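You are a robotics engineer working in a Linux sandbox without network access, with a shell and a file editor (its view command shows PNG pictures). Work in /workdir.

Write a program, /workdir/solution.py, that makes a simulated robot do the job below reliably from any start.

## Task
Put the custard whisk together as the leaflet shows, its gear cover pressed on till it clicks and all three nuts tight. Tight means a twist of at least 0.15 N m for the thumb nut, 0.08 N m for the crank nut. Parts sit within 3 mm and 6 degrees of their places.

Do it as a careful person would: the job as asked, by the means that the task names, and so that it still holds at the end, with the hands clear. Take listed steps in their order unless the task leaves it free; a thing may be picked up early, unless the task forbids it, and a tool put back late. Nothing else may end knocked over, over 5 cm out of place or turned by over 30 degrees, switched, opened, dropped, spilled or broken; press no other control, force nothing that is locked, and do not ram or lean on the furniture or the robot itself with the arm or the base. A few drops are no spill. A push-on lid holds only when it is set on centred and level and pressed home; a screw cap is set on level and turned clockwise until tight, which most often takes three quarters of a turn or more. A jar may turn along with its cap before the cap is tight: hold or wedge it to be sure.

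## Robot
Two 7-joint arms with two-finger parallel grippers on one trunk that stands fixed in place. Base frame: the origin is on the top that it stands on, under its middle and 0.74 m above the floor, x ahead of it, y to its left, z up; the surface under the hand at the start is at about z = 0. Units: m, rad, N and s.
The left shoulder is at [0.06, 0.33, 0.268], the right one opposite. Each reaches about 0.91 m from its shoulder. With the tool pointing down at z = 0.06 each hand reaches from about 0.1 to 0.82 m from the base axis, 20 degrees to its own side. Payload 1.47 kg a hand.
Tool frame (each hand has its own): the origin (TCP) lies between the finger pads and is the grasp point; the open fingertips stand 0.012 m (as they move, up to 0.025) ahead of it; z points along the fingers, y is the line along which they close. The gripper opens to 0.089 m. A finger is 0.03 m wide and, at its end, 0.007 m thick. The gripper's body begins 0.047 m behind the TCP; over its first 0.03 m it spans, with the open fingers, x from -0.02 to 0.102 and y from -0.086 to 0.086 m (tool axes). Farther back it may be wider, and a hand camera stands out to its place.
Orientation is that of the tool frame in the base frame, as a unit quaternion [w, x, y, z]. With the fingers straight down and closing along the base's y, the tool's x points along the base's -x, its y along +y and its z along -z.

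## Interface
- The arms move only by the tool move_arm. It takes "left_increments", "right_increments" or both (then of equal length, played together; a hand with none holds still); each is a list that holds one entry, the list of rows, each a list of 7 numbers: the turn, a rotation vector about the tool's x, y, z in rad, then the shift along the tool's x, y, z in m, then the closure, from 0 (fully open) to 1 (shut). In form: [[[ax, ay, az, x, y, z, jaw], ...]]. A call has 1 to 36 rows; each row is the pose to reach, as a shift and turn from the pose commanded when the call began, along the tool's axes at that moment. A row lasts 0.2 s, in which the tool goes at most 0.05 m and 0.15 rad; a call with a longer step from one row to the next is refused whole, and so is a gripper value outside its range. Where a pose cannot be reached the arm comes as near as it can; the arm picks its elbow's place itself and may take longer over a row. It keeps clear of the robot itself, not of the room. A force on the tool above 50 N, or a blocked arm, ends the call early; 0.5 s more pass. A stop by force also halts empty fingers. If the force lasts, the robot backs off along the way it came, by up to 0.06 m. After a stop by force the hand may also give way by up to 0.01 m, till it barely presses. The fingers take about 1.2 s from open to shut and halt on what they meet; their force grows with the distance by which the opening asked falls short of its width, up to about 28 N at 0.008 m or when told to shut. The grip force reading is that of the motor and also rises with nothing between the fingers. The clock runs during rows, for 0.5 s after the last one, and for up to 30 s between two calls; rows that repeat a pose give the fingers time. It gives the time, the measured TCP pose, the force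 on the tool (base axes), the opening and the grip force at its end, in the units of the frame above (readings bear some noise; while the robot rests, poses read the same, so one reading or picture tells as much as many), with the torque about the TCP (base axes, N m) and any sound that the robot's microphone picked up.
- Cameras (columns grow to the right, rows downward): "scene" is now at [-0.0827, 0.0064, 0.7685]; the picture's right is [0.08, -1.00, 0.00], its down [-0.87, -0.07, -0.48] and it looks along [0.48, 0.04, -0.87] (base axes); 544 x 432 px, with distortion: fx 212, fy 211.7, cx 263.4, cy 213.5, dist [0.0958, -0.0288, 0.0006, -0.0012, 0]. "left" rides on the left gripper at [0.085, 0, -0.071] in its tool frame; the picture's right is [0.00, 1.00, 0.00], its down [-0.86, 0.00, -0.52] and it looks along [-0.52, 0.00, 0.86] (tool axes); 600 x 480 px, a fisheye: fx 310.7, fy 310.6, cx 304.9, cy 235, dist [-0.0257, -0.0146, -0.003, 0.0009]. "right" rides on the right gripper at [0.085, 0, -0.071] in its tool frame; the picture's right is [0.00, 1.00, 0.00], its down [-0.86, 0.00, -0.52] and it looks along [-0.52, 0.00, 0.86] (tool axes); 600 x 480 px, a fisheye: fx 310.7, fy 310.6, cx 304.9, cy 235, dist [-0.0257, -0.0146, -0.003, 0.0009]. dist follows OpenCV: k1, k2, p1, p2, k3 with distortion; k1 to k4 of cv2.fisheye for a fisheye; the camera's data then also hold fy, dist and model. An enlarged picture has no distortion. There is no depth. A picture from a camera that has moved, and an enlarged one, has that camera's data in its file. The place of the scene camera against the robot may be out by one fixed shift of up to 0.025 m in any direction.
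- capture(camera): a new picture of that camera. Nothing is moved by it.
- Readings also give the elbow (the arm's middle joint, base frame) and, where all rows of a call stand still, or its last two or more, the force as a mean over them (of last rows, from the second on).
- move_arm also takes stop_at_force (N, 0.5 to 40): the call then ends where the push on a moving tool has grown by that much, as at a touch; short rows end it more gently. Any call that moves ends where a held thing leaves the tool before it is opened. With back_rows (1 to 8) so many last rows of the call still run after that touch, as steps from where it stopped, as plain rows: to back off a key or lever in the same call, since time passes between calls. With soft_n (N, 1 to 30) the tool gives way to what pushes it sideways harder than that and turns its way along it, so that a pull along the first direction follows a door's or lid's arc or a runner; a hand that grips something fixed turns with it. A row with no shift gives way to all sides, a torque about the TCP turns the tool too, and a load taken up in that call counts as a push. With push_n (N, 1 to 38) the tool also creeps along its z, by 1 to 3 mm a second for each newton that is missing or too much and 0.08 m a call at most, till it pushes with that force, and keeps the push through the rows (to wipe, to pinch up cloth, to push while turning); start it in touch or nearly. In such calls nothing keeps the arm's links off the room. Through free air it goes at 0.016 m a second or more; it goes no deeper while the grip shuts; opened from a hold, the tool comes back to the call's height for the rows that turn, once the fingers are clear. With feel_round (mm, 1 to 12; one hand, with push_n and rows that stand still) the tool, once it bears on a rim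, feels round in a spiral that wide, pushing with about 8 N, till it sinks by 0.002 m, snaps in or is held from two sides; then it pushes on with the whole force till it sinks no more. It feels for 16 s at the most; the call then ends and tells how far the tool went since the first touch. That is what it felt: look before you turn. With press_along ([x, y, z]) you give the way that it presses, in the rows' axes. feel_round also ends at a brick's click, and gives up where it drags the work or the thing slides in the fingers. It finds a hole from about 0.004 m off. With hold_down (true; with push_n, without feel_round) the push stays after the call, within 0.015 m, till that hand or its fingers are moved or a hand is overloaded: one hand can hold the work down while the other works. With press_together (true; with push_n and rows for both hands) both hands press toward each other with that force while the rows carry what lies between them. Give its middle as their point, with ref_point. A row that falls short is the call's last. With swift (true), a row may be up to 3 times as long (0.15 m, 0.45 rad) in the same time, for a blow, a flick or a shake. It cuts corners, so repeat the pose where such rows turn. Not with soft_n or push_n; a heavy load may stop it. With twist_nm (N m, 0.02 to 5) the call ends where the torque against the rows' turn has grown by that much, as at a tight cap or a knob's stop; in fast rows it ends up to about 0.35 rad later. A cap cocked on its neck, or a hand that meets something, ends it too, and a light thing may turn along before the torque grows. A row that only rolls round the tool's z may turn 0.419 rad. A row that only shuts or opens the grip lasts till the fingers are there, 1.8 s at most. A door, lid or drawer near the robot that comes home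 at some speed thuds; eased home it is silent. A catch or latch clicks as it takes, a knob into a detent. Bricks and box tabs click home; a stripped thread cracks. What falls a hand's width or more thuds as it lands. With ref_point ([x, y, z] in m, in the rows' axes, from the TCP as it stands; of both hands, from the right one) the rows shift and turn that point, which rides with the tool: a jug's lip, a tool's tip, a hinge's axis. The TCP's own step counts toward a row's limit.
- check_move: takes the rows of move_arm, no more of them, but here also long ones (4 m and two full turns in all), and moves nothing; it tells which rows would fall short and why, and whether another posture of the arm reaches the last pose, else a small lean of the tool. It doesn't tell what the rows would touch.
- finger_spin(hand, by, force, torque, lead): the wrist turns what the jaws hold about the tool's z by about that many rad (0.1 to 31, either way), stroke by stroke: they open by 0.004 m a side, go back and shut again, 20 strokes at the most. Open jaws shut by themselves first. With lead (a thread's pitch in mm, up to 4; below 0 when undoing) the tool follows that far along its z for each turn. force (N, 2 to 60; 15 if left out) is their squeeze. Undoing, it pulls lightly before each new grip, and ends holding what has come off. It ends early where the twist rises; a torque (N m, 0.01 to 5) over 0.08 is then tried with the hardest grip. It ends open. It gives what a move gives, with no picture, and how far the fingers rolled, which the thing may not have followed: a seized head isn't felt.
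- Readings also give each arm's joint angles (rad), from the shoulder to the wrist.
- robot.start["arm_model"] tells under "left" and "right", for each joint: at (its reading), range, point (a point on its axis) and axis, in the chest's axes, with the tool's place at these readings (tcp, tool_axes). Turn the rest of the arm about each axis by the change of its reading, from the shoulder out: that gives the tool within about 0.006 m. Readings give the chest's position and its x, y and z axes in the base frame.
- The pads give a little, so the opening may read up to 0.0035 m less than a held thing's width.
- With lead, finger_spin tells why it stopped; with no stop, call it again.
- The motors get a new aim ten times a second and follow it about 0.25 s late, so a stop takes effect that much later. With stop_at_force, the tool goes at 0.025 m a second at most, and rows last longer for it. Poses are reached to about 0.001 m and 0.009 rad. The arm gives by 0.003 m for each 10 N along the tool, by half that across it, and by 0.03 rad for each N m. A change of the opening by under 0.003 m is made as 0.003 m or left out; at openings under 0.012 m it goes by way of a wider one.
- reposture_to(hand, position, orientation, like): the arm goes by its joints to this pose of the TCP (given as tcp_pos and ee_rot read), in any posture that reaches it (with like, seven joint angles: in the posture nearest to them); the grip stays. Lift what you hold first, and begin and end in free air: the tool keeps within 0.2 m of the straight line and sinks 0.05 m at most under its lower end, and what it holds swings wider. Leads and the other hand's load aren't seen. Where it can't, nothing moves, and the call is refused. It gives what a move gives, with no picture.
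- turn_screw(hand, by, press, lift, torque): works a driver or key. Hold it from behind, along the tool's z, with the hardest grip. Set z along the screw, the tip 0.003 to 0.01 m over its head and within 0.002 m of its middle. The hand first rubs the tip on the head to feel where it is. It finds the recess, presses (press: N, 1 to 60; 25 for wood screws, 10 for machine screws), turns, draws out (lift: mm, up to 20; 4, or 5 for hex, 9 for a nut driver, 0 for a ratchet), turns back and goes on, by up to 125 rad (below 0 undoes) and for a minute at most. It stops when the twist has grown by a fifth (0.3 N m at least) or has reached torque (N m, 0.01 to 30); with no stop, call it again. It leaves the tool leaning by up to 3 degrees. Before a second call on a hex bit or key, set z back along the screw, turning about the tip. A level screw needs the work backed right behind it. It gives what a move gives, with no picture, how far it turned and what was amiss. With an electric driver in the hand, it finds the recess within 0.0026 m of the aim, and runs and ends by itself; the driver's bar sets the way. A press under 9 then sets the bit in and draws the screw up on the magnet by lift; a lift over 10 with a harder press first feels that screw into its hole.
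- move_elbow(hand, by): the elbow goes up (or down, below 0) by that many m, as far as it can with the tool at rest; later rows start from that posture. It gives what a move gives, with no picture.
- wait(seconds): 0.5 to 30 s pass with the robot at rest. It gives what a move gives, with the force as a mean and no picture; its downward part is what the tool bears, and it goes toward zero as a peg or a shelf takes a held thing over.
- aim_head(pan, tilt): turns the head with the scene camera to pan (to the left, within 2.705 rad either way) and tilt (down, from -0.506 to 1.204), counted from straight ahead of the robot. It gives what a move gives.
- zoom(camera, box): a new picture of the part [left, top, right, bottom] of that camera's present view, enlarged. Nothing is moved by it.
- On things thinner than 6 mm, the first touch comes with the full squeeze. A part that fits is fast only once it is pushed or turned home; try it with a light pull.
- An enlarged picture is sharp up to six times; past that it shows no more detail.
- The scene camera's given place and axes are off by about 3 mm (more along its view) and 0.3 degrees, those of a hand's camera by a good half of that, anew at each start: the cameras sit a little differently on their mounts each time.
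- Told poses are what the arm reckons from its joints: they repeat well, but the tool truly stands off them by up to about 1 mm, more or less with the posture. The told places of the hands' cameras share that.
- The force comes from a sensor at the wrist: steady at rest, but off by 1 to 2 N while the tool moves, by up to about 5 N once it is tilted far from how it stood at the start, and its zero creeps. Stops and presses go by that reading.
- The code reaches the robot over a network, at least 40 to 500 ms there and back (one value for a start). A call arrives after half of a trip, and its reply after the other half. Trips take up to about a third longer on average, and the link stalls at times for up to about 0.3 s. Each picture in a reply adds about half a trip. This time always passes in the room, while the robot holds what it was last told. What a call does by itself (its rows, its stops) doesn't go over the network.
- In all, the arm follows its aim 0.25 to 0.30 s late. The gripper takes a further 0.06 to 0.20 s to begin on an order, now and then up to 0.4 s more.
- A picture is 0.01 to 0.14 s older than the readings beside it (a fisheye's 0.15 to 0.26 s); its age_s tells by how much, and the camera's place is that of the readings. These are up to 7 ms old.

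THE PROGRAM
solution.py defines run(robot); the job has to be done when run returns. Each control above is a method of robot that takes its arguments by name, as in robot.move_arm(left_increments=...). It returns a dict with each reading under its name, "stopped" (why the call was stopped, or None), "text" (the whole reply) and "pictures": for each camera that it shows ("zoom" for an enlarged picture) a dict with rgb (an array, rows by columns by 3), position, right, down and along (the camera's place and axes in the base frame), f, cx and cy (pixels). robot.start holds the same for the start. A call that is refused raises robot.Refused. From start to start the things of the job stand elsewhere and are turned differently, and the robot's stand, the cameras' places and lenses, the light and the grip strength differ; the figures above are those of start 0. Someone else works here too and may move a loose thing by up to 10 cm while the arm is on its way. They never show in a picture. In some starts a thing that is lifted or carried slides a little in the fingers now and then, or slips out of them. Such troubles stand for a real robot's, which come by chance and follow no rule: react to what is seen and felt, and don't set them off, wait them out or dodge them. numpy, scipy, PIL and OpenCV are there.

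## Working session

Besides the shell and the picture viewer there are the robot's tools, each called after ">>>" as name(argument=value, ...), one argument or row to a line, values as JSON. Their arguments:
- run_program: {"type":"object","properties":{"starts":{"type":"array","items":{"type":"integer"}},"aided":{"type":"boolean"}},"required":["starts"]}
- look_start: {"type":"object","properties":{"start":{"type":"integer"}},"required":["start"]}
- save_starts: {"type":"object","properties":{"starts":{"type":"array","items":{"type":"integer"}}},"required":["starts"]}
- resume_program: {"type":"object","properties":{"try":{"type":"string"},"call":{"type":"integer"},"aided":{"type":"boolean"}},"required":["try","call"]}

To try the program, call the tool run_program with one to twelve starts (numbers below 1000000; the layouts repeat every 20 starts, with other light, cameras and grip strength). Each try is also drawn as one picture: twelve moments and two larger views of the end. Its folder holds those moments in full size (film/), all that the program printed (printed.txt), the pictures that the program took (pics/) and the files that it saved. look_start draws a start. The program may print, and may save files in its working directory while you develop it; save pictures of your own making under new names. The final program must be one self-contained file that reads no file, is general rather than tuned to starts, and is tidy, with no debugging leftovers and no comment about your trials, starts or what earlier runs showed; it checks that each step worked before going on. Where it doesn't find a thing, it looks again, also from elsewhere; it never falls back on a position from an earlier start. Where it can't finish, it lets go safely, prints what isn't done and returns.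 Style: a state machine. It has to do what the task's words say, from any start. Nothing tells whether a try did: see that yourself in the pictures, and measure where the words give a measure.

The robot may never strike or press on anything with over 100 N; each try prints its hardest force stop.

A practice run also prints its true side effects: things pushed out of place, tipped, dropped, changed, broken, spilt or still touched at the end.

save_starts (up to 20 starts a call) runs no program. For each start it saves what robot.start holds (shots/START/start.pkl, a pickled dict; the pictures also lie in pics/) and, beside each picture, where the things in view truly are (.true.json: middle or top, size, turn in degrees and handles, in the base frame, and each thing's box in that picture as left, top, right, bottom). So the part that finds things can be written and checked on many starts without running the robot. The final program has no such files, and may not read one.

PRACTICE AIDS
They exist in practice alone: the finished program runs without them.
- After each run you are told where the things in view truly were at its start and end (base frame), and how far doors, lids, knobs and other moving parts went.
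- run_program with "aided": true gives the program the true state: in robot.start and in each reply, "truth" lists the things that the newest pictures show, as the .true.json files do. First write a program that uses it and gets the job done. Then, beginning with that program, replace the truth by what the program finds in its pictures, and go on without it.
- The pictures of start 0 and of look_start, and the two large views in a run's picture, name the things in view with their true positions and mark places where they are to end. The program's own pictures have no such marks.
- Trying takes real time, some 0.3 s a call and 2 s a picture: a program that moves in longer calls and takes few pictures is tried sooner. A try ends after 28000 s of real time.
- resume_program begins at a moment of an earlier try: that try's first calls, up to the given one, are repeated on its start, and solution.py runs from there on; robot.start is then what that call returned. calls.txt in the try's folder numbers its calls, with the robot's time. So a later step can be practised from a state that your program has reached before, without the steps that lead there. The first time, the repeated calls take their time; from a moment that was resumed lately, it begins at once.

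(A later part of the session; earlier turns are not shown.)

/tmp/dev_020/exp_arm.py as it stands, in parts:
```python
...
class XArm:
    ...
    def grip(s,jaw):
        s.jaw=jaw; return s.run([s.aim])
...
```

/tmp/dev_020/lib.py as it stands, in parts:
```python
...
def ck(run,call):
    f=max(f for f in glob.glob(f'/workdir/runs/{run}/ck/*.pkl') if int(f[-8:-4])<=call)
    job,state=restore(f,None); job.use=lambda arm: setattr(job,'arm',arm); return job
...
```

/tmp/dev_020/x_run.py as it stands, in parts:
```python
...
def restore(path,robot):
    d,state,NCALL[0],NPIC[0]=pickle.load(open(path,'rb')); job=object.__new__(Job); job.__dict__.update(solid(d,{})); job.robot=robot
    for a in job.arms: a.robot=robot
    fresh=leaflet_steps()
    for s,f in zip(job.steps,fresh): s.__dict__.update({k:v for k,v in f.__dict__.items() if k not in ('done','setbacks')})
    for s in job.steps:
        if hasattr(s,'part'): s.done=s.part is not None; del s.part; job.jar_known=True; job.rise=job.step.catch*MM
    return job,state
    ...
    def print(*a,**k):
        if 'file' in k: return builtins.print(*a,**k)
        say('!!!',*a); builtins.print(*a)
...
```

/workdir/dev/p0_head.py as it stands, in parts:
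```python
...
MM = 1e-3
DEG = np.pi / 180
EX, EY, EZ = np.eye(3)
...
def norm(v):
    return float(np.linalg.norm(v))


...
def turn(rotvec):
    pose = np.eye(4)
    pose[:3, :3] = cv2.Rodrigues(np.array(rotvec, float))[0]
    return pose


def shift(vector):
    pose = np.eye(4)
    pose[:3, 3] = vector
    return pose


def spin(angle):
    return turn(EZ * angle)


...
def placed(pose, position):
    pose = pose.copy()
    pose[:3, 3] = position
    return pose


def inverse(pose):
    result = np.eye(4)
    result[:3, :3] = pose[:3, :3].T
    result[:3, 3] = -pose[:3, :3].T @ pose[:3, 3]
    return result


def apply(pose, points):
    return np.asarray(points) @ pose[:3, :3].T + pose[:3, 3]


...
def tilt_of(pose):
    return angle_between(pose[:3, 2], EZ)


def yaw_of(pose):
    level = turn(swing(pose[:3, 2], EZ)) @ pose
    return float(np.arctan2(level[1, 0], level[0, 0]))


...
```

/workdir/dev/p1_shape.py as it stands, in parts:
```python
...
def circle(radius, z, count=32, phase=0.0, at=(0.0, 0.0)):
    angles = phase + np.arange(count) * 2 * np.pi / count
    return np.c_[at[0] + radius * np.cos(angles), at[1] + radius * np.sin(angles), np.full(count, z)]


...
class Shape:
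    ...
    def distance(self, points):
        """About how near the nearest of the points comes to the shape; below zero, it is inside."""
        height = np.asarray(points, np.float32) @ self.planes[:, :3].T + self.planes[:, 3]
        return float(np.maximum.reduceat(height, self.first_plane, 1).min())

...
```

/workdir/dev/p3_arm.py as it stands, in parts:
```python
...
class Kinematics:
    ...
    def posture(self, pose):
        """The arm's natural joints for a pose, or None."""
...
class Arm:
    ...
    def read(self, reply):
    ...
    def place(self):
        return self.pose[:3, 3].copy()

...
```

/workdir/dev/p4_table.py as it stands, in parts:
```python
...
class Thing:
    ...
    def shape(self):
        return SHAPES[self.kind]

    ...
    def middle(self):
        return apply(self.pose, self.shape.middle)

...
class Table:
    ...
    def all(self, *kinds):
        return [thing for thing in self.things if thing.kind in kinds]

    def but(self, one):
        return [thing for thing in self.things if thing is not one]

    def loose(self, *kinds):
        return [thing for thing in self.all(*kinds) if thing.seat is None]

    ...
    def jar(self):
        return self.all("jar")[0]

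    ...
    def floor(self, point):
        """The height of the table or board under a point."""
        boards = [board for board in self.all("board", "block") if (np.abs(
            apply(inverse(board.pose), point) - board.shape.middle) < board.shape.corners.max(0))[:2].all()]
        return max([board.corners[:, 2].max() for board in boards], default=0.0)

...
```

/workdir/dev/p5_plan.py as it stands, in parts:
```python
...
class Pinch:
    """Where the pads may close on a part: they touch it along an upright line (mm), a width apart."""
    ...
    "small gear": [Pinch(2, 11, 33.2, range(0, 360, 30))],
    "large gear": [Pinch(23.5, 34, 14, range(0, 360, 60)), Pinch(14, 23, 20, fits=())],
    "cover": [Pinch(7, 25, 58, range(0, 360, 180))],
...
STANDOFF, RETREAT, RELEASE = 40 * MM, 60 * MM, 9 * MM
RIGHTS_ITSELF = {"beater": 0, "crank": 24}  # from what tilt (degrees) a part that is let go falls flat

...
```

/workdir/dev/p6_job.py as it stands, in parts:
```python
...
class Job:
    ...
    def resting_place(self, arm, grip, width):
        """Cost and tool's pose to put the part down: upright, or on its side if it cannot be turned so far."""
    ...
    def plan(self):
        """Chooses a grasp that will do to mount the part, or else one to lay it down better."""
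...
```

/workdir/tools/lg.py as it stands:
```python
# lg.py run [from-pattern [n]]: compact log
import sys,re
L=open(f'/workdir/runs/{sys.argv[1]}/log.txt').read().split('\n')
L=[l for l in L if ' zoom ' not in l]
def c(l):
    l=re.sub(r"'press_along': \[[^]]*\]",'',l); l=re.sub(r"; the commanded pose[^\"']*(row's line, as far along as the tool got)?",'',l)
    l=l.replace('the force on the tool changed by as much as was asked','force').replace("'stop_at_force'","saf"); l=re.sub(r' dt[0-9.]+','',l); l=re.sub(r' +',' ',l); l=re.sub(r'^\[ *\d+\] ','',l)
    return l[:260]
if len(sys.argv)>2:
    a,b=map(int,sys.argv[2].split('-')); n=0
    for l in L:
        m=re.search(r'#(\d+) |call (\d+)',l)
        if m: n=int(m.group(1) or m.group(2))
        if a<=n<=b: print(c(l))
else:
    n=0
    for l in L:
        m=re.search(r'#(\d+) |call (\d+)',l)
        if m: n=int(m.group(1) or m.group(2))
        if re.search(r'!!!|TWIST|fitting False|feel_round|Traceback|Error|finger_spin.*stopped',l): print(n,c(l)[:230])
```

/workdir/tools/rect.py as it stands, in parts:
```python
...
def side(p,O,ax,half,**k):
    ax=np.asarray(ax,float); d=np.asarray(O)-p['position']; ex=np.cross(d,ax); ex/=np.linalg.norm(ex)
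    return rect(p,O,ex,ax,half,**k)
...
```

```bash
cd /workdir && python3 tools/lg.py 021_start59 146-270 | cut -c1-230 | grep -v " check " | head -90;  python3 tools/lg.py 021_start59 174-194 | grep " check " | cut -c1-260 | head -8; python3 tools/lg.py 021_start59 245-267 | grep " check " | cut -c1-260 | head -8
```

```text
#149 L 20 [195.3 62.8 211.6] F [ 0.3 -0.1 -0.4] M [0.01 0.05 0.01] op0.0 q7 0.13 ['heard: thud', 'stopped in row 14 (left hand): the held thing left the tool']
!!! beater: the left arm did not get where it was sent (stopped in row 14 (left hand): the held thing left the tool
== recover beater call 149
#150 wait {'seconds': 1} []
== search beater call 150
!!! beater: the beater is not where it was
#164 L 20 [304.3 451.8 281.2] F [ 0. -0.3 -1.3] M [ 0.02 -0.01 -0.01] op0.0 q7 0.70 
#165 L 10 [329.4 600.1 299.7] F [ 0.4 -0.1 -0.6] M [ 0. 0.04 -0.01] op0.0 q7 1.23 
#167 R 17 [197.3 53.2 201.5] F [ 0.4 -0.3 0.1] M [ 0.03 0.08 -0.02] op88.8 q7 -0.25 
beater [0.42] [54.7 49.5 19.2] t94.5 y-19.0
beater [0.33] [ 237.7 -140.3 5.2] t72.3 y26.2
beater [0.28] [304.4 -94.3 43. ] t113.5 y-146.8
beater [0.1] [381. -74.6 7.1] t80.9 y79.0
beater [0.] [ 16.2 -178.9 8.4] t69.9 y111.7
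== choose beater call 168
== look beater call 168
#170 R 12 [117.1 38.8 124. ] F [ 0.6 -0.2 0.3] M [ 0.02 0.08 -0.01] op88.8 q7 0.80 
look beater [0.37] [55. 49. 18.8] t96.1 y-17.0
== plan beater call 171
#173 R 18 [ 330.9 -479.7 298.5] F [0.6 0.2 0. ] M [-0.04 0.1 0.01] op88.8 q7 -0.88 
plan left fitting True cost 0.38 open 26 pitch -70 [131.3 13.5 30.3] t153.9 y155.1
== approach beater call 173
#184 L move_elbow {'by': 0.3} [329.4 599.8 299.9] F [ 0.2 -0.1 -0.6] M [-0.01 0.02 -0.01] op0.0 q7 0.96 ['left hand out of reach, approached as far as the arm can: row 1']
!!! beater: the left arm has no clear way
== plan beater call 194
plan right fitting True cost 0.88 open 26 pitch 50 [138.8 10. 29.7] t133.9 y-24.9
== approach beater call 194
#196 R 20 [164.9 -2.5 55.1] F [0.7 0. 0.4] M [-0.03 0.02 0.02] op25.5 q7 -1.12 
pick beater [0.37 0.29] [56. 47.5 16.8] t89.5 y-17.9
moved 6.2 mm 7.0 deg
== take beater call 197
#198 R 6 {saf: 8} [148.5 8.7 48.6] F [ 0.6 -0.1 0.1] M [-0.01 0.05 0.01] op25.5 q7 -1.03 
#199 R 2 [148.3 8.8 48.7] F [0.7 0.1 0.1] M [-0.02 0.06 0.02] op25.5 q7 -1.02 
#200 R 9 {saf: 6} [135.5 14.4 32.7] F [ 0.6 -0.3 0.2] M [ 0. 0.03 -0.01] op25.5 q7 -1.01 
#201 R 1 [135.6 14.4 32.7] F [ 0.7 -0.1 0.5] M [ 0. 0.04 -0.01] op8.1 q7 -1.01 
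#202 R 7 [134.7 13.8 77.1] F [ 0.3 -0.4 -0.4] M [ 0.03 0.01 -0.03] op8.1 q7 -0.97 
== carry beater call 202
#204 R 20 [300.6 10.9 230.7] F [ 0.5 0. -0.3] M [-0.04 0.03 0.02] op8.1 q7 0.36 
#205 R 16 [416.2 37.1 206.2] F [ 0.7 0. -0.4] M [-0.03 0.06 0.04] op8.1 q7 1.46 
held beater [0.5] [404.7 48.5 114. ] t0.4 y135.0
grip change 12 [3.58 0.01 4.87] [ 3.22 -0.01 2.92]
whisk [0.55] [400.5 8.8 1.4] t0.4 y80.4
== align beater call 206
#208 R 4 {saf: 10} [418.3 35.1 128. ] F [ 0.7 -0.2 -0.4] M [0. 0.04 0.03] op8.1 q7 1.36 
held beater [0.34] [407.5 43.7 36.3] t0.8 y141.7
grip change 1 [ 4.43 -0.13 3.06] [2.31 0.09 1.77]
whisk [0.62] [399.9 9.3 1.1] t0.5 y80.0
off by 0.39 mm 0.81 deg [-0.23 0.28 -0.15]
== insert beater call 209
#210 R 2 {saf: 8} [417.6 34.7 124.6] F [ 0.5 0. -0.2] M [-0.04 0.02 0.03] op8.1 q7 1.35 
#211 R 2 [418.4 34.9 124.4] F [ 0.5 0. -0.2] M [-0.04 0.02 0.02] op8.1 q7 1.35 
#212 R 16 {saf: 7} [418.2 35.7 102.5] F [ 0.2 -0.3 0.9] M [-0.01 0.09 0.02] op8.1 q7 1.34 ["stopped in row 15 (right hand): force's line, as far along as the tool got"]
height -1.3 lateral [0.13 0.32]
== square_up beater call 212
== release beater call 212
#213 R 1 [418.3 35.7 102.5] F [ 0.6 -0.2 0. ] M [0.01 0.05 0.01] op16.8 q7 1.33 
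#214 R 7 [452.8 5.7 142.1] F [ 0.5 -0.1 0.2] M [-0.02 0.03 0. ] op16.8 q7 1.32 
whisk [0.6] [401.2 8.6 1.4] t0.5 y80.5
seated beater [0.23] [406.9 44.3 11.3] t1.5 y138.9
#217 R 20 [ 326.7 -479.1 302.4] F [ 0.7 -0.1 0.1] M [0.01 0.1 0.01] op16.8 q7 -1.01 
#218 R 2 [ 331.1 -479.9 299.8] F [ 0.6 -0.2 0.3] M [0.01 0.1 0.01] op16.8 q7 -1.02 
#229 L move_elbow {'by': 0.3} [329.3 599.9 299.7] F [ 0.2 -0.2 -0.6] M [ 0.02 0.02 -0.01] op0.0 q7 0.96 ['left hand out of reach, approached as far as the arm can: row 1']
!!! beater: the left arm has no clear way
whisk [0.] [401.2 8.6 1.4] t0.5 y80.5
whisk [0.] [401.2 8.6 1.4] t0.5 y80.5
== seek_jar beater call 241
!!! beater: the jar is not where it was
#242 L 8 {saf: 15} [329.2 600. 336.8] F [ 0.3 0. -0.7] M [-0.03 0.04 -0.01] op88.8 q7 0.92 ['left hand out of reach, approached as far as the arm can: row 5 (row 5: joint 5, 6 at its end (1 is at the shoulder); short by 0.005 m an
#244 L 2 [329.3 599.9 336.8] F [ 0.3 0. -0.8] M [-0.03 0.04 -0.01] op88.8 q7 0.92 
!!! beater: the jar is not to be seen
== recover beater call 245
#246 wait {'seconds': 1} []
== survey beater call 246
#257 L move_elbow {'by': 0.3} [329.3 599.9 336.8] F [ 0.3 -0.1 -0.7] M [-0.02 0.04 0. ] op88.8 q7 0.92 ['left hand out of reach, approached as far as the arm can: row 1']
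!!! beater: the left arm has no clear way
== survey beater call 267
#174 check left hand would fall short: row 19, 20, 21, 22, 23, 24 (row 19: joint 1 at its end (1 is at the shoulder); short by 0.014 m and 0.175 rad; another posture of the arm reaches the last pose)
#175 check left hand would fall short: row 19, 20, 21, 22, 23, 24, 25 (row 19: joint 1 at its end (1 is at the shoulder); short by 0.007 m and 0.052 rad; another posture of the arm reaches the last pose)
#176 check left hand would fall short: row 19, 20, 21, 22, 23, 24, 25, 26 (row 19: joint 1 at its end (1 is at the shoulder); short by 0.003 m and 0.035 rad; another posture of the arm reaches the last pose)
#177 check left hand would fall short: row 18, 19, 20, 21, 22, 23, 24 (row 18: joint 1 at its end (1 is at the shoulder); short by 0.031 m and 0.262 rad; another posture of the arm reaches the last pose)
#178 check left hand would fall short: row 18, 19, 20, 21, 22, 23, 24, 25 (row 18: joint 1 at its end (1 is at the shoulder); short by 0.031 m and 0.279 rad; another posture of the arm reaches the last pose)
#179 check left hand would fall short: row 18, 19, 20, 21, 22, 23, 24, 25, 26 (row 18: joint 1, 6 at its end (1 is at the shoulder); short by 0.035 m and 0.297 rad; another posture of the arm reaches the last pose)
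#180 check left hand would fall short: row 21, 22, 23, 24, 25, 26, 27 (row 21: joint 1 at its end (1 is at the shoulder); short by 0.017 m and 0.227 rad; another posture of the arm reaches the last pose)
#181 check left hand would fall short: row 20, 21, 22, 23, 24, 25, 26, 27 (row 20: joint 1 at its end (1 is at the shoulder); short by 0.022 m and 0.209 rad; another posture of the arm reaches the last pose)
#247 check left hand would fall short: row 25, 26 (row 25: joint 6, 7 at its end (1 is at the shoulder); short by 0.005 m and 0.803 rad; another posture of the arm reaches the last pose)
#248 check left hand would fall short: row 25, 26 (row 25: joint 6, 7 at its end (1 is at the shoulder); short by 0.005 m and 0.803 rad; another posture of the arm reaches the last pose)
#249 check left hand would fall short: row 25, 26 (row 25: joint 6, 7 at its end (1 is at the shoulder); short by 0.005 m and 0.82 rad; another posture of the arm reaches the last pose)
#250 check left hand would fall short: row 25, 26 (row 25: joint 6, 7 at its end (1 is at the shoulder); short by 0.003 m and 0.82 rad; another posture of the arm reaches the last pose)
#251 check left hand would fall short: row 25, 26 (row 25: joint 6, 7 at its end (1 is at the shoulder); short by 0.003 m and 0.82 rad; another posture of the arm reaches the last pose)
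#252 check left hand would fall short: row 24, 25, 26 (row 24: joint 6, 7 at its end (1 is at the shoulder); short by 0.002 m and 0.052 rad; another posture of the arm reaches the last pose)
#253 check left hand would fall short: row 26, 27 (row 26: joint 6, 7 at its end (1 is at the shoulder); short by 0.004 m and 0.803 rad; another posture of the arm reaches the last pose)
#254 check left hand would fall short: row 26, 27 (row 26: joint 6, 7 at its end (1 is at the shoulder); short by 0.003 m and 0.82 rad; another posture of the arm reaches the last pose)
```

```bash
cd /workdir && cat > /tmp/tj.py <<'F'
exec(open('/workdir/dev/lib.py').read())
for run in sys.argv[1:]:
    last={}
    for f in sorted(glob.glob(f'/workdir/runs/{run}/ck/*.pkl')):
        job,state=restore(f,None)
        for a in job.arms:
            nat=a.kinematics.posture(a.pose)
            odd=nat is None or np.abs(nat-a.joints)[:6].max()>0.9
            if odd and (a.side not in last or np.abs(last[a.side]-a.joints).max()>0.3): print(run,f[-8:-4],state,a.side,np.round(a.place*1000),a.joints,nat); last[a.side]=a.joints
print(job.arms[0].kinematics.limits.T)
F
OMP_NUM_THREADS=1 python3 /tmp/tj.py 021_start59; OMP_NUM_THREADS=1 python3 /tmp/tj.py 021_start{44,49,56,58,67,73,74} 020_start{43,50,51,52,53,55} | cut -c1-190 | head -40
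```

```text
021_start59 0000 survey right [ 420. -194.  275.] [ 1.41 -0.52 -0.86  2.2  -0.41  1.32 -2.42] [ 0.37 -0.31 -0.01  2.22 -0.    1.23 -2.77]
021_start59 0028 verify left [330. 600. 300.] [ 0.58 -0.6  -1.16  1.98 -0.31  1.56 -2.01] [-0.86 -0.16 -0.03  1.99  0.17  1.52 -2.48]
021_start59 0028 verify right [ 330. -480.  301.] [ 0.73 -1.01 -0.91  2.23 -0.47  1.64 -1.5 ] [-0.62 -0.46 -0.04  2.26  0.19  1.5  -2.25]
021_start59 0058 approach right [ 330. -480.  299.] [ 1.26 -1.61 -0.8   2.15 -0.84  2.09 -1.  ] [-0.63 -0.45 -0.04  2.26  0.19  1.5  -2.26]
021_start59 0068 align left [377. -24. 203.] [-0.44 -1.2   1.44  2.73 -0.57 -0.24 -1.35] [ 1.05 -0.13  0.08  2.6  -1.88  0.89 -0.67]
021_start59 0089 insert left [376. -23. 123.] [-0.41 -1.66  1.95  2.47  2.13  0.2   2.93] [ 1.07  0.11  0.08  2.6  -2.07  0.97 -0.4 ]
021_start59 0093 check left [320.  -7. 120.] [-0.33 -1.37  2.02  2.48  2.38 -0.08  2.59] [ 1.24  0.03  0.07  2.72 -1.94  1.04 -0.38]
021_start59 0100 look left [329. 600. 302.] [ 1.44 -0.78 -1.65  1.48  2.62 -1.65  1.34] [-0.85 -0.17 -0.03  1.99  0.16  1.52 -2.48]
021_start59 0100 look right [391.  -8. 170.] [ 2.71 -0.8  -1.58  1.97 -0.87  1.47 -0.14] [ 0.82  0.13  0.    2.04 -0.14  1.1  -0.67]
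021_start59 0106 approach left [237. 356. 132.] [ 1.61 -1.05 -1.18  2.68  2.31 -1.34 -2.02] [-0.12 -0.86 -0.    2.97 -0.02  1.2  -0.11]
021_start59 0106 approach right [ 331. -481.  298.] [ 1.25 -1.6  -0.81  2.15 -0.83  2.08 -1.02] [-0.62 -0.45 -0.04  2.26  0.2   1.49 -2.26]
021_start59 0149 recover left [195.  63. 212.] [ 2.38 -0.56 -1.11  2.27  2.77 -0.97  0.13] [ 0.96 -0.7  -0.02  2.73  0.28  1.01  2.6 ]
021_start59 0168 look left [329. 600. 300.] [ 1.47 -0.69 -1.79  1.46  2.72 -1.61  1.23] [-0.86 -0.16 -0.03  1.99  0.16  1.52 -2.49]
021_start59 0194 approach left [329. 600. 300.] [ 1.67 -0.47 -2.26  1.44  3.   -1.55  0.96] [-0.86 -0.16 -0.03  1.99  0.16  1.52 -2.49]
021_start59 0197 take right [165.  -2.  55.] [ 2.35 -1.71 -1.75  2.52 -1.09  1.16 -1.12] [ 0.93  0.16 -0.08  2.53  0.97  1.01 -2.63]
021_start59 0206 align right [416.  37. 206.] [ 2.56 -0.85 -1.8   1.88  0.04  1.11  1.46] [ 0.5   0.34 -0.04  1.82  0.83  1.42  0.92]
021_start59 0239 check right [ 331. -480.  300.] [ 1.24 -1.58 -0.81  2.16 -0.83  2.07 -1.02] [-0.62 -0.46 -0.04  2.26  0.19  1.49 -2.25]
[[-3.05 -2.02 -3.05 -0.05 -3.05 -1.66 -3.05]
 [ 3.05  2.06  3.05  3.16  3.05  3.11  3.05]]
021_start44 0000 survey left [416. 202. 308.] [ 1.37 -0.54 -0.81  2.13 -0.38  1.41 -2.44] [ 0.35 -0.34 -0.01  2.15 -0.    1.33 -2.79]
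021_start44 0028 verify left [330. 600. 300.] [ 0.76 -0.87 -1.16  1.96 -0.52  1.68 -1.8 ] [-0.85 -0.16 -0.03  1.99  0.16  1.52 -2.48]
021_start44 0028 verify right [ 330. -480.  300.] [ 0.29 -0.67 -0.72  2.26 -0.17  1.49 -1.85] [-0.62 -0.46 -0.04  2.26  0.19  1.5  -2.25]
021_start44 0091 align left [402. 135. 211.] [-0.24 -0.82  1.18  2.79 -1.02  0.47  2.18] [ 0.95 -0.28  0.09  2.73 -1.49  1.15  2.42]
021_start44 0097 insert left [403. 134. 123.] [-0.56 -0.94  1.58  2.76 -1.15  0.28  2.55] [ 0.95  0.02  0.08  2.72 -1.66  1.15  2.71]
021_start44 0106 approach left [239. 507. 179.] [ 0.45 -1.11 -0.97  2.61 -0.75  1.6   0.54] [-0.75 -0.58  0.    2.68 -0.04  1.21 -0.2 ]
021_start44 0121 look left [534. 614. 112.] [ 1.77 -0.98 -1.92  1.56 -0.86  1.46  0.49] [-0.53  0.54 -0.    1.62 -0.    1.17 -0.02]
021_start44 0127 approach left [542. 594. 178.] [ 1.75 -0.94 -1.72  1.59 -1.    1.6  -0.41] [-0.44  0.39 -0.01  1.66 -0.15  1.2  -0.91]
021_start44 0130 take left [521. 608.  89.] [ 1.57 -0.95 -1.86  1.84 -0.95  1.19  0.6 ] [-0.55  0.42 -0.    1.9   0.04  0.85 -0.02]
021_start44 0137 align left [409. 102. 178.] [ 1.81 -0.31 -1.18  2.31 -0.34  0.98  1.67] [ 0.57 -0.11  0.01  2.32  0.01  0.93  1.39]
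021_start44 0149 approach left [458. 324. 109.] [ 1.58 -0.57 -1.58  2.36 -0.52  0.95  1.41] [-0.05  0.02 -0.    2.38  0.19  0.86  0.86]
021_start44 0152 take left [452. 314.  81.] [ 1.63 -0.72 -1.58  2.44 -0.94  0.96  0.72] [ 0.04  0.01 -0.    2.51  0.    0.63  0.04]
021_start44 0160 align left [391.  20. 184.] [ 2.44 -0.8  -1.44  2.12 -0.83  1.27 -0.27] [ 0.76 -0.01 -0.01  2.18  0.01  0.96 -0.89]
021_start44 0170 release left [395.  16. 119.] [ 2.55 -0.99 -1.56  2.15 -1.06  1.27 -2.79] [ 0.75  0.12 -0.    2.24  0.01  0.79  2.76]
021_start44 0178 release left [394.  16. 123.] [ 2.65 -0.35 -1.85  2.23 -0.45  0.85  0.2 ] [ 0.76  0.1  -0.    2.25 -0.01  0.78 -0.13]
021_start44 0184 approach left [498. 335.  96.] [ 1.75 -0.76 -1.61  2.32 -1.12  1.08 -1.26] [ 0.04  0.06 -0.01  2.41 -0.27  0.6  -1.84]
021_start44 0188 take left [500. 357.  68.] [ 0.95  0.29 -1.04  2.4   0.72  0.62  1.61] [-0.11  0.14  0.01  2.43  0.31  0.5   1.9 ]
021_start44 0195 recover left [440. 401. 149.] [ 1.24 -1.7  -1.56  2.12 -0.59  1.42 -1.37] [-0.61  0.34 -0.06  2.09  0.8   1.6  -2.57]
021_start44 0200 look left [470. 369. 202.] [ 1.57 -0.63 -1.39  2.11 -0.67  1.42 -0.05] [-0.05 -0.05  0.    2.15 -0.11  1.19 -0.52]
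021_start44 0206 take left [444. 355.  78.] [ 1.65 -0.49 -1.74  2.37 -0.5   0.92  0.83] [-0.1   0.08 -0.    2.39  0.11  0.83  0.36]
021_start44 0219 look left [420. 417.  59.] [ 1.18 -1.69 -1.77  2.1  -0.64  1.37 -1.61] [-0.66  0.55 -0.05  2.08  0.79  1.49 -2.77]
021_start44 0222 approach left [428. 332. 115.] [ 1.56 -0.63 -1.41  2.42 -0.84  1.16 -0.35] [ 0.06 -0.09  0.01  2.48 -0.2   0.86 -0.84]
021_start44 0225 take left [422. 344.  84.] [ 1.44 -0.85 -1.46  2.53 -1.04  1.06 -0.85] [-0.03 -0.1  -0.01  2.62 -0.02  0.62 -1.59]
021_start44 0238 look left [424. 349. 105.] [ 1.1  -0.34 -1.17  2.57 -0.45  0.77  0.81] [-0.06 -0.14  0.01  2.59  0.    0.7   0.47]
021_start44 0244 approach left [429. 333. 117.] [ 1.5  -0.5  -1.38  2.43 -0.72  1.08 -0.44] [ 0.06 -0.09  0.01  2.47 -0.19  0.87 -0.85]
021_start44 0247 take left [447. 362.  76.] [ 2.01 -0.61 -2.11  2.06 -0.29  1.26  0.64] [-0.17  0.34 -0.01  2.06  0.19  1.24  0.24]
021_start44 0259 look left [419. 298.  83.] [ 1.85  0.8  -1.38  2.45  0.13  0.86  1.86] [ 0.39  0.16  0.06  2.4  -0.77  1.11  2.56]
021_start44 0265 approach left [436. 338. 114.] [ 2.33  0.04 -2.31  2.4  -0.07  0.92 -0.45] [ 0.02 -0.02  0.    2.4  -0.11  0.92 -0.43]
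021_start44 0275 align left [429. 188. 183.] [ 2.27  0.5  -2.    2.35  0.52  1.07  1.2 ] [ 0.36 -0.19  0.01  2.38  0.    0.96  1.61]
021_start44 0288 release left [427. 187. 133.] [ 1.9   1.21 -1.8   2.35  1.15  1.48  2.5 ] [ 0.38 -0.11 -0.    2.45 -0.    0.8  -2.94]
021_start44 0295 screw left [427. 172. 192.] [ 2.48  0.3  -2.06  2.29  0.12  1.07 -1.24] [ 0.48 -0.13  0.01  2.28 -0.17  1.08 -0.99]
021_start44 0301 release left [428. 187. 122.] [ 2.06  0.53 -1.73  2.42  0.66  0.93 -0.97] [ 0.38 -0.08 -0.    2.46 -0.01  0.77 -0.46]
021_start44 0309 approach left [329. 600. 300.] [ 1.74  0.19 -2.68  1.99  0.23  1.54 -2.55] [-0.85 -0.17 -0.03  1.99  0.16  1.52 -2.48]
021_start44 0378 look left [ 387. -112.  203.] [ 1.89  1.15 -1.62  1.49  0.99  1.72 -1.22] [ 0.97  0.41  0.    1.56 -0.1   1.32 -0.57]
021_start44 0384 approach left [330. 601. 300.] [ 1.68  0.19 -2.63  1.99  0.25  1.54 -2.57] [-0.86 -0.17 -0.03  2.    0.16  1.51 -2.48]
021_start44 0413 take left [ 194. -102.   67.] [ 2.54  0.76 -1.34  2.23  0.95  0.97 -0.85] [ 1.28  0.21 -0.    2.3   0.    0.64 -0.19]
021_start44 0420 align left [411. 101. 194.] [ 2.54  0.32 -2.03  2.28  0.34  1.02 -1.45] [ 0.59 -0.14 -0.01  2.29 -0.    0.98 -1.18]
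021_start44 0428 release left [410. 100. 121.] [ 2.27  0.06 -1.69  2.38  0.09  0.77 -1.25] [ 0.59 -0.01 -0.01  2.38  0.    0.77 -1.19]
021_start44 0436 approach left [329. 599. 302.] [ 1.77  0.19 -2.7   1.99  0.23  1.54 -2.54] [-0.85 -0.17 -0.03  1.99  0.15  1.53 -2.47]
021_start49 0028 look left [330. 600. 301.] [ 0.41 -0.43 -1.09  1.99 -0.17  1.52 -2.16] [-0.85 -0.16 -0.03  1.99  0.16  1.52 -2.48]Traceback (most recent call last):
  File "/tmp/tj.py", line 9, in <module>
    if odd and (a.side not in last or np.abs(last[a.side]-a.joints).max()>0.3): print(run,f[-8:-4],state,a.side,np.round(a.place*1000),a.joints,nat); last[a.side]=a.joints
                                                                                ~~~~~^^^^^^^^^^^^^^^^^^^^^^^^^^^^^^^^^^^^^^^^^^^^^^^^^^^^^^^^^^^^^^^
BrokenPipeError: [Errno 32] Broken pipe
```

```bash
cd /workdir && grep -h -B1 "reposture" runs/01[35]*/log.txt | grep -v "^--" | grep -v " check " | cut -c1-420 | head -20; grep -A22 "def unwind" /tmp/dev_015/p3_arm.py; grep -B3 -A6 "unwind" /tmp/dev_015/p5_plan.py
```

```text
[1651] #323 R 9  dt3.0 [ 340.  -263.4  359.3] F [-0.7 -0.7 -0.3] M [ 0.13 -0.1  -0.03] op88.4 q7 -0.85 
[1654] #324 R reposture_to {'position': [0.34, -0.2634, 0.3593], 'orientation': [-0.09299535034872115, 0.7009649526285308, 0.700964952628531, 0.09299535034872095], 'like': [0.0629619676563389, -0.671269056444545, -0.03416045551944405, 2.272311089637052, 0.24235647775858404, 1.5317101021196562, -1.543475639186262]} dt2.8 [ 339.9 -263.   359.1] F [-0.5 -0.6 -0.2] M [ 0.11 -0.06 -0.03] op88.4 q7 -1.54 
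[ 900] #140 R 9  dt2.9 [ 340.3 -263.7  359.4] F [0. 0. 0.] M [ 0.01 -0.01  0.  ] op42.4 q7 -1.08 
[ 903] #141 R reposture_to {'position': [0.3403, -0.2637, 0.3594], 'orientation': [-0.09002021180658074, 0.7011574275156999, 0.7011574275157001, 0.09302088553346663], 'like': [0.06464826607119643, -0.6737381056832527, -0.03389609991330172, 2.2738139055509836, 0.23804172731517367, 1.5277539906438178, -1.5416390552760815]} dt2.7 [ 328.5 -268.4  360.5] F [0.2 0.2 0.4] M [-0.04  0.02  0.  ] op42.4 q7 -1.26 ['the right wr
[ 907] #151 R 12  dt6.7 [ 340.2 -264.2  360.4] F [-0.1  0.5  0.3] M [ 0.    0.06 -0.03] op8.1 q7 -1.62 
[ 912] #152 R reposture_to {'position': [0.3402, -0.2642, 0.3604], 'orientation': [0.49480557960332017, 0.08396700744783608, 0.8636606480348852, -0.04698153988152734], 'like': [0.7922068463549222, -1.3998634059584627, -0.01929290398924942, 2.9275148545462812, -0.9563167397402981, 1.0947889520974137, -1.935394963537091]} dt5.1 [ 340.  -264.   360.4] F [-0.1  0.3  0.2] M [ 0.02  0.05 -0.01] op8.1 q7 -1.94 
    def unwind(self):
        """Takes the joints back to their natural posture; the hand must have room all round."""
        joints = self.kinematics.posture(self.pose)
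        if joints is not None:
            x, y, z, w = Rotation.from_matrix(self.pose[:3, :3]).as_quat().tolist()
            self.read(self.robot.reposture_to(hand=self.side, position=self.place.tolist(), orientation=[w, x, y, z],
                                              like=joints.tolist()))

    def spin(self, angle, **options):
        """Turns a nut stroke by stroke; tells why that stopped early, if it did."""
        options = {name: float(value) for name, value in options.items()}
        return self.read(self.robot.finger_spin(hand=self.side, by=float(angle), **options))["stopped"] or ""

    def set_opening(self, width):
        self.asked = width
        self.play([self.aim])

    def pixel_of(self, points):
        """Where points show in the hand camera's whole picture."""
        local = apply(inverse(self.pose @ self.mount), points)
        angle = np.arctan2(np.linalg.norm(local[..., :2], axis=-1), local[..., 2])[..., None]
        bent = angle * (1 + self.lens["dist"][0] * angle ** 2 + self.lens["dist"][1] * angle ** 4)
        return np.array([self.lens["cx"], self.lens["cy"]]) + self.lens["f"] * bent * unit(local[..., :2])


def travel(table, arm, goal, then=()):
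    """Takes the hand to a pose; if its joints are wound up too far for that, it unwinds them high over the table."""
    path = route(table, arm, goal, then)
    if path is None and abs(arm.joints[2]) > 0.8:
        aloft = route(table, arm, placed(arm.pose, arm.kinematics.shoulder * [0, 0.8, 0] + [0.34, 0, 0.36]))
        if aloft:
            arm.follow(aloft)
            arm.unwind()
            path = route(table, arm, goal, then)
    if path is None:
        arm.refused.append(goal)
        raise OutOfReach(f"the {arm.side} arm has no clear way")
    if len(path) < 7 and goal[2, 3] < arm.place[2]:
        arm.follow(path, stop_at_force=10)
```

```bash
cd /workdir && python3 tools/lg.py 021_start67 | cut -c1-150 | head -8; python3 tools/lg.py 021_start67 236-275 | cut -c1-200 | grep -v " check " | head -60
```

```text
75 !!! beater: the left arm did not get where it was sent (stopped in row 3 (left hand): force's line, as far along as the tool got)
156 #156 L 3 {'push_n': 10, 'feel_round': 2.5, } [237.9 30.5 128.6] F [ 0.2 -1. 0.7] M [ 0.07 0.03 -0.01] op24.5 q7 -1.72 ['the left tool went since t
163 #163 L finger_spin {'by': 27.135786238763888, 'lead': 1.0, 'torque': 0.255} [235.9 31.3 121.3] F [ 0.4 -0.5 -0.2] M [0.07 0.06 0. ] op37.1 q7 -1.2
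195 #195 R finger_spin {'by': 31.0, 'lead': 1.0, 'torque': 0.255} [410. 65.4 122.7] F [0.6 0.2 0.1] M [-0.03 0.08 -0.01] op37.7 q7 0.09 ['fingers roll
261 !!! large gear: the left arm did not get where it was sent (stopped in row 6 (left hand): the held thing left the tool
263 !!! large gear: the large gear is not where it was
272 !!! large gear: the large gear cannot be taken as it lies
277 !!! large gear: the large gear cannot be taken as it lies
#236 R 2 [359.1 55.6 176.6] F [0.5 0. 0.3] M [-0.02 0.07 0. ] op33.3 q7 0.68 
held small gear [0.5] [358.5 55.5 150.2] t0.6 y-169.2
grip change 1 [-0.34 -0.01 0.59] [ 0.32 0.05 -0.12]
whisk [0.51] [322.4 48.9 0.4] t0.6 y10.5
== align small gear call 237
#239 R 2 {saf: 10} [359.8 56.5 160.2] F [0.4 0. 0.5] M [ 0. 0.05 -0.01] op33.3 q7 0.69 
held small gear [0.5] [359.3 56.3 133.9] t0.6 y-169.6
grip change 1 [-0.39 0. 0.52] [ 0.32 -0.29 -0.12]
whisk [0.55] [323.2 49.3 0.7] t0.4 y10.4
peg beater [0.59] [360. 56. 11.1] t0.4 y-168.6
off by 1.68 mm 1.04 deg [ 1.25 -0.32 1.07]
== insert small gear call 240
#241 R 5 {saf: 8} [360.2 56.6 141.7] F [0.5 0. 0.4] M [-0.01 0.06 0. ] op33.3 q7 0.66 
#242 R 2 [360.5 56.4 141.9] F [0.6 0.1 0.3] M [-0.03 0.08 0. ] op33.3 q7 0.68 
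#243 R 15 {saf: 7} [361.5 56.5 123.4] F [ 0.5 -0.3 1.1] M [0. 0.09 0. ] op33.3 q7 0.64 ["stopped in row 13 (right hand): force's line, as far along as the tool got"]
height 1.1 lateral [0.45 0.32]
== square_up small gear call 243
== release small gear call 243
#244 R 1 [360.5 56.2 123.5] F [0.6 0. 0.4] M [-0.01 0.09 0. ] op42.5 q7 0.65 
#245 R 7 [360.4 56.2 183.8] F [0.6 0. 0.4] M [-0.01 0.07 0. ] op42.5 q7 0.67 
whisk [0.61] [323.6 49.2 0.8] t0.2 y10.6
seated small gear [0.6] [361.4 56.3 98. ] t0.1 y-168.7
sits [-0.7 -0.2 1.8] t0.1 y0.7
== choose small gear call 246
== look large gear call 246
#248 R 9 [ 267.1 -147. 123.8] F [0.6 0.2 0.6] M [-0.01 0.06 0. ] op88.7 q7 0.32 
look large gear [0.61] [ 260.1 -154.7 10.7] t24.5 y165.4
== plan large gear call 249
#251 R 13 [ 330. -479.6 301.1] F [0.5 0.1 0.3] M [-0.04 0.06 0.01] op88.7 q7 -1.26 
plan left fitting True cost 0.38 open 32 pitch -0 [ 240.4 -154.7 54.1] t155.5 y-165.7
== approach large gear call 251
#253 L 20 [ 230.2 -117. 163.7] F [ 0.6 -0.8 -0.3] M [0.11 0.04 0.03] op31.6 q7 1.01 
#254 L 5 [ 224.6 -155.1 91.3] F [ 0.5 -0.7 0. ] M [0.1 0.05 0.03] op31.6 q7 1.04 
pick large gear [0.58 0.6 ] [ 259.8 -154.8 11. ] t24.4 y165.5
moved 0.5 mm 0.1 deg
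== take large gear call 255
#256 L 5 {saf: 8} [ 231.4 -154.8 75.2] F [ 0.7 -0.5 0.1] M [0.06 0.08 0.01] op31.6 q7 1.01 
#257 L 9 {saf: 6} [ 239.8 -154.8 54.9] F [ 0.6 -0.6 0. ] M [0.08 0.06 0.03] op31.6 q7 0.99 
#258 L 1 [ 239.6 -154.8 55. ] F [ 0.4 -0.4 0.1] M [0.09 0.07 0.03] op13.9 q7 0.99 
#259 L 7 [ 239.7 -155.3 99.9] F [ 0.8 -0.6 -0.3] M [0.09 0.09 0.02] op13.9 q7 0.99 
== carry large gear call 259
#261 L 20 [ 247.7 -134.8 183.4] F [ 0.8 -1.2 0.4] M [0.14 0.1 0.03] op0.0 q7 0.78 ['heard: thud', 'stopped in row 6 (left hand): the held thing left the tool']
!!! large gear: the left arm did not get where it was sent (stopped in row 6 (left hand): the held thing left the tool
== recover large gear call 261
#262 wait {'seconds': 1} []
#263 L 7 {saf: 20} [ 233. -134.7 220.3] F [ 0.8 -0.7 0.1] M [0.1 0.1 0.02] op0.0 q7 0.82 
== search large gear call 263
!!! large gear: the large gear is not where it was
#265 L 20 [330.8 600. 301.1] F [ 1.1 0. -0.5] M [ 0. 0.12 -0.05] op0.0 q7 -1.92 
#266 L 2 [330.8 599.7 301.5] F [ 0.8 -0.9 -0.2] M [ 0.12 0.09 -0.04] op0.0 q7 -1.92 
#268 R 13 [259.4 -99.6 202. ] F [ 0.4 -0.2 0.1] M [ 0.02 0.05 -0.01] op88.7 q7 -0.42 
large gear [0.52] [ 160.7 -273.9 28.6] t127.0 y138.3
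== choose large gear call 269
== look large gear call 269
#271 R 10 [ 181.2 -212.8 101.2] F [0.4 0.2 0.2] M [0. 0.03 0. ] op88.7 q7 -0.01 
look large gear [0.6] [ 161.7 -274.5 27.4] t126.7 y140.6
== plan large gear call 272
!!! large gear: the large gear cannot be taken as it lies
== recover large gear call 272
#273 wait {'seconds': 1} []
```

```bash
cd /workdir && cat > tools/tdrop.py <<'F'
# tdrop.py run call kind tilt n [x y]: can a part lying so be brought to its seat? (planner only)
exec(open('/workdir/dev/lib.py').read())
cv2.setNumThreads(1)
say=lambda *a:0
run,call,kind,tilt,n=sys.argv[1],int(sys.argv[2]),sys.argv[3],float(sys.argv[4]),int(sys.argv[5])
rng=np.random.default_rng(1); ok=0
for k in range(n):
    job=ck(run,call); tb=job.table
    for a in job.arms: a.refused=[]
    th=job.thing=(tb.loose(kind) or tb.all(kind))[-1]; job.step=[s for s in job.steps if s.kind==kind][-1]; th.seat=None; th.looks=[]
    while True:
        xy=[float(v) for v in sys.argv[6:8]] or [rng.uniform(0.1,0.55),rng.uniform(-0.5,0.55)]
        R=spin(rng.uniform(0,6.28))@(turn(EX*tilt*DEG) if kind=='crank' and tilt==90 else turn(EY*tilt*DEG))
        p=np.r_[xy,0]; fl=max(tb.floor(p+q) for q in circle(0.6*th.shape.radius,0,8))
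        th.pose=shift(p+EZ*(fl-apply(R,th.shape.corners-th.shape.middle)[:,2].min()))@R@shift(-th.shape.middle)
        if all(o.shape.distance(apply(inverse(o.pose),apply(th.pose,th.shape.skin)))>2*MM for o in tb.but(th) if o.kind!='board') and norm(p[:2]-tb.jar.pose[:2,3])>0.08: break
    out='%s at %s y%.0f:'%(kind,np.round(th.middle[:2]*1000),yaw_of(R)/DEG if tilt<1 else np.arctan2(R[1,2],R[0,2])/DEG); t=time.time()
    for rnd in range(4):
        try: job.plan()
        except Trouble as e: out+=' FAIL'; break
        if job.fitting: out+=' fit(%s)'%job.arm.side[0]; ok+=1; break
        g=job.grasp; c,place=job.resting_place(job.arm,g.grip,g.width); th.pose=place@g.grip; tl=tilt_of(th.pose)/DEG
        out+=' %s w%.0f p%.0f->t%.0f'%(job.arm.side[0],g.width/MM,np.arctan2(-g.grip[0,2],-g.grip[2,2])/DEG,tl)
        if tl<60: th.pose=placed(spin(yaw_of(th.pose)),[*th.middle[:2],tb.floor(th.middle)])
    print(out,'%.0fs'%(time.time()-t),flush=True)
print('ok',ok,'of',n)
F
export OMP_NUM_THREADS=1; python3 tools/tdrop.py 021_start67 272 "large gear" 127 8 & python3 tools/tdrop.py 021_start67 272 "large gear" 127 5 0.153 -0.264 | sed 's/^/B /'; wait
```

```text
large gear at [330. 498.] y52: FAIL 5s
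large gear at [472. -70.] y-162: FAIL 11s
large gear at [248. 328.] y109: FAIL 7s
large gear at [ 304. -359.] y145: FAIL 5s
B large gear at [ 153. -264.] y-176: FAIL 7s
B large gear at [ 153. -264.] y-18: FAIL 7s
B large gear at [ 153. -264.] y52: FAIL 8s
B large gear at [ 153. -264.] y-19: FAIL 7s
B large gear at [ 153. -264.] y112: FAIL 8s
B ok 0 of 5
large gear at [ 192. -225.] y-90: FAIL 13s
large gear at [226.   9.] y-7: FAIL 19s
large gear at [ 225. -331.] y-11: FAIL 4s
large gear at [ 332. -378.] y-136: FAIL 3s
ok 0 of 8
```

```bash
cd /workdir && python3 - <<'F'
def sub(f,a,b):
    s=open('dev/'+f).read(); assert s.count(a)==1,(f,a,s.count(a)); open('dev/'+f,'w').write(s.replace(a,b))
sub('p5_plan.py','Pinch(14, 23, 20, fits=())],','Pinch(2, 11, 48.4, range(0, 360, 20), ())],')
sub('p5_plan.py','RIGHTS_ITSELF = {"beater": 0, "crank": 24}  #','RIGHTS_ITSELF = {"beater": 0, "crank": 24, "small gear": 40, "large gear": 40}  #')
F
export OMP_NUM_THREADS=1; (python3 tools/tdrop.py 021_start67 272 "large gear" 127 8; python3 tools/tdrop.py 021_start67 200 "small gear" 90 5;  python3 tools/tdrop.py 021_start67 272 "crank nut" 180 4 )> /tmp/o1 & (python3 tools/tdrop.py 021_start67 272 "large gear" 127 5 0.153 -0.264;  python3 tools/tdrop.py 021_start67 272 "crank" 90 6; python3 tools/tdrop.py 021_start67 272 "crank" 153 5; python3 tools/tdrop.py 021_start67 272 "crank nut" 90 6) > /tmp/o2; wait; cat /tmp/o1 /tmp/o2
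```

```text
large gear at [330. 498.] y52: l w48 p-90->t32 fit(l) 13s
large gear at [472. -70.] y-162: r w48 p-100->t40 fit(l) 30s
large gear at [248. 328.] y109: l w48 p80->t40 fit(l) 10s
large gear at [ 304. -359.] y145: r w48 p-100->t40 fit(r) 23s
large gear at [ 192. -225.] y-90: l w48 p-100->t40 fit(l) 23s
large gear at [226.   9.] y-7: FAIL 35s
large gear at [ 225. -331.] y-11: r w48 p-90->t40 fit(r) 12s
large gear at [ 332. -378.] y-136: r w48 p-100->t40 fit(r) 11s
ok 7 of 8
small gear at [330. 498.] y52: l w33 p-60->t32 fit(l) 17s
small gear at [472. -70.] y-162: FAIL 6s
small gear at [248. 328.] y109: l w33 p40->t24 fit(l) 14s
small gear at [ 304. -359.] y145: r w33 p-90->t40 fit(r) 9s
small gear at [ 192. -225.] y-90: l w33 p-90->t40 fit(l) 12s
ok 4 of 5
crank nut at [330. 498.] y52: FAIL 33s
crank nut at [ 527. -173.] y152: FAIL 35s
crank nut at [472. -70.] y-162: FAIL 56s
crank nut at [ 304. -359.] y145: r w23 p-170->t106 r w23 p80->t90 r w23 p-70->t16 fit(r) 37s
ok 1 of 4
large gear at [ 153. -264.] y-176: FAIL 58s
large gear at [ 153. -264.] y-18: r w48 p-90->t40 fit(l) 17s
large gear at [ 153. -264.] y52: r w48 p-90->t40 fit(l) 15s
large gear at [ 153. -264.] y-19: r w48 p-90->t40 fit(l) 16s
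large gear at [ 153. -264.] y112: r w48 p-100->t40 fit(l) 14s
ok 4 of 5
crank at [330. 498.] y-38: l w21 p70->t24 fit(l) 11s
crank at [ 527. -173.] y62: FAIL 6s
crank at [248. 328.] y19: l w21 p-70->t8 fit(l) 12s
crank at [ 304. -359.] y55: r w21 p70->t24 fit(r) 9s
crank at [226.   9.] y-97: FAIL 14s
crank at [ 225. -331.] y-101: FAIL 2s
ok 3 of 6
crank at [330. 498.] y52: FAIL 30s
crank at [ 527. -173.] y152: FAIL 28s
crank at [472. -70.] y-162: FAIL 71s
crank at [248. 328.] y109: FAIL 61s
crank at [ 304. -359.] y145: FAIL 29s
ok 0 of 5
crank nut at [330. 498.] y52: l w23 p-70->t16 fit(l) 14s
crank nut at [472. -70.] y-162: FAIL 4s
crank nut at [ 304. -359.] y145: r w23 p100->t90 r w23 p-70->t16 fit(r) 28s
crank nut at [ 192. -225.] y-90: r w23 p110->t90 l w23 p90->t90 r w23 p-70->t16 fit(r) 41s
crank nut at [226.   9.] y-7: FAIL 8s
crank nut at [ 225. -331.] y-11: r w23 p-70->t16 fit(r) 11s
ok 4 of 6
```

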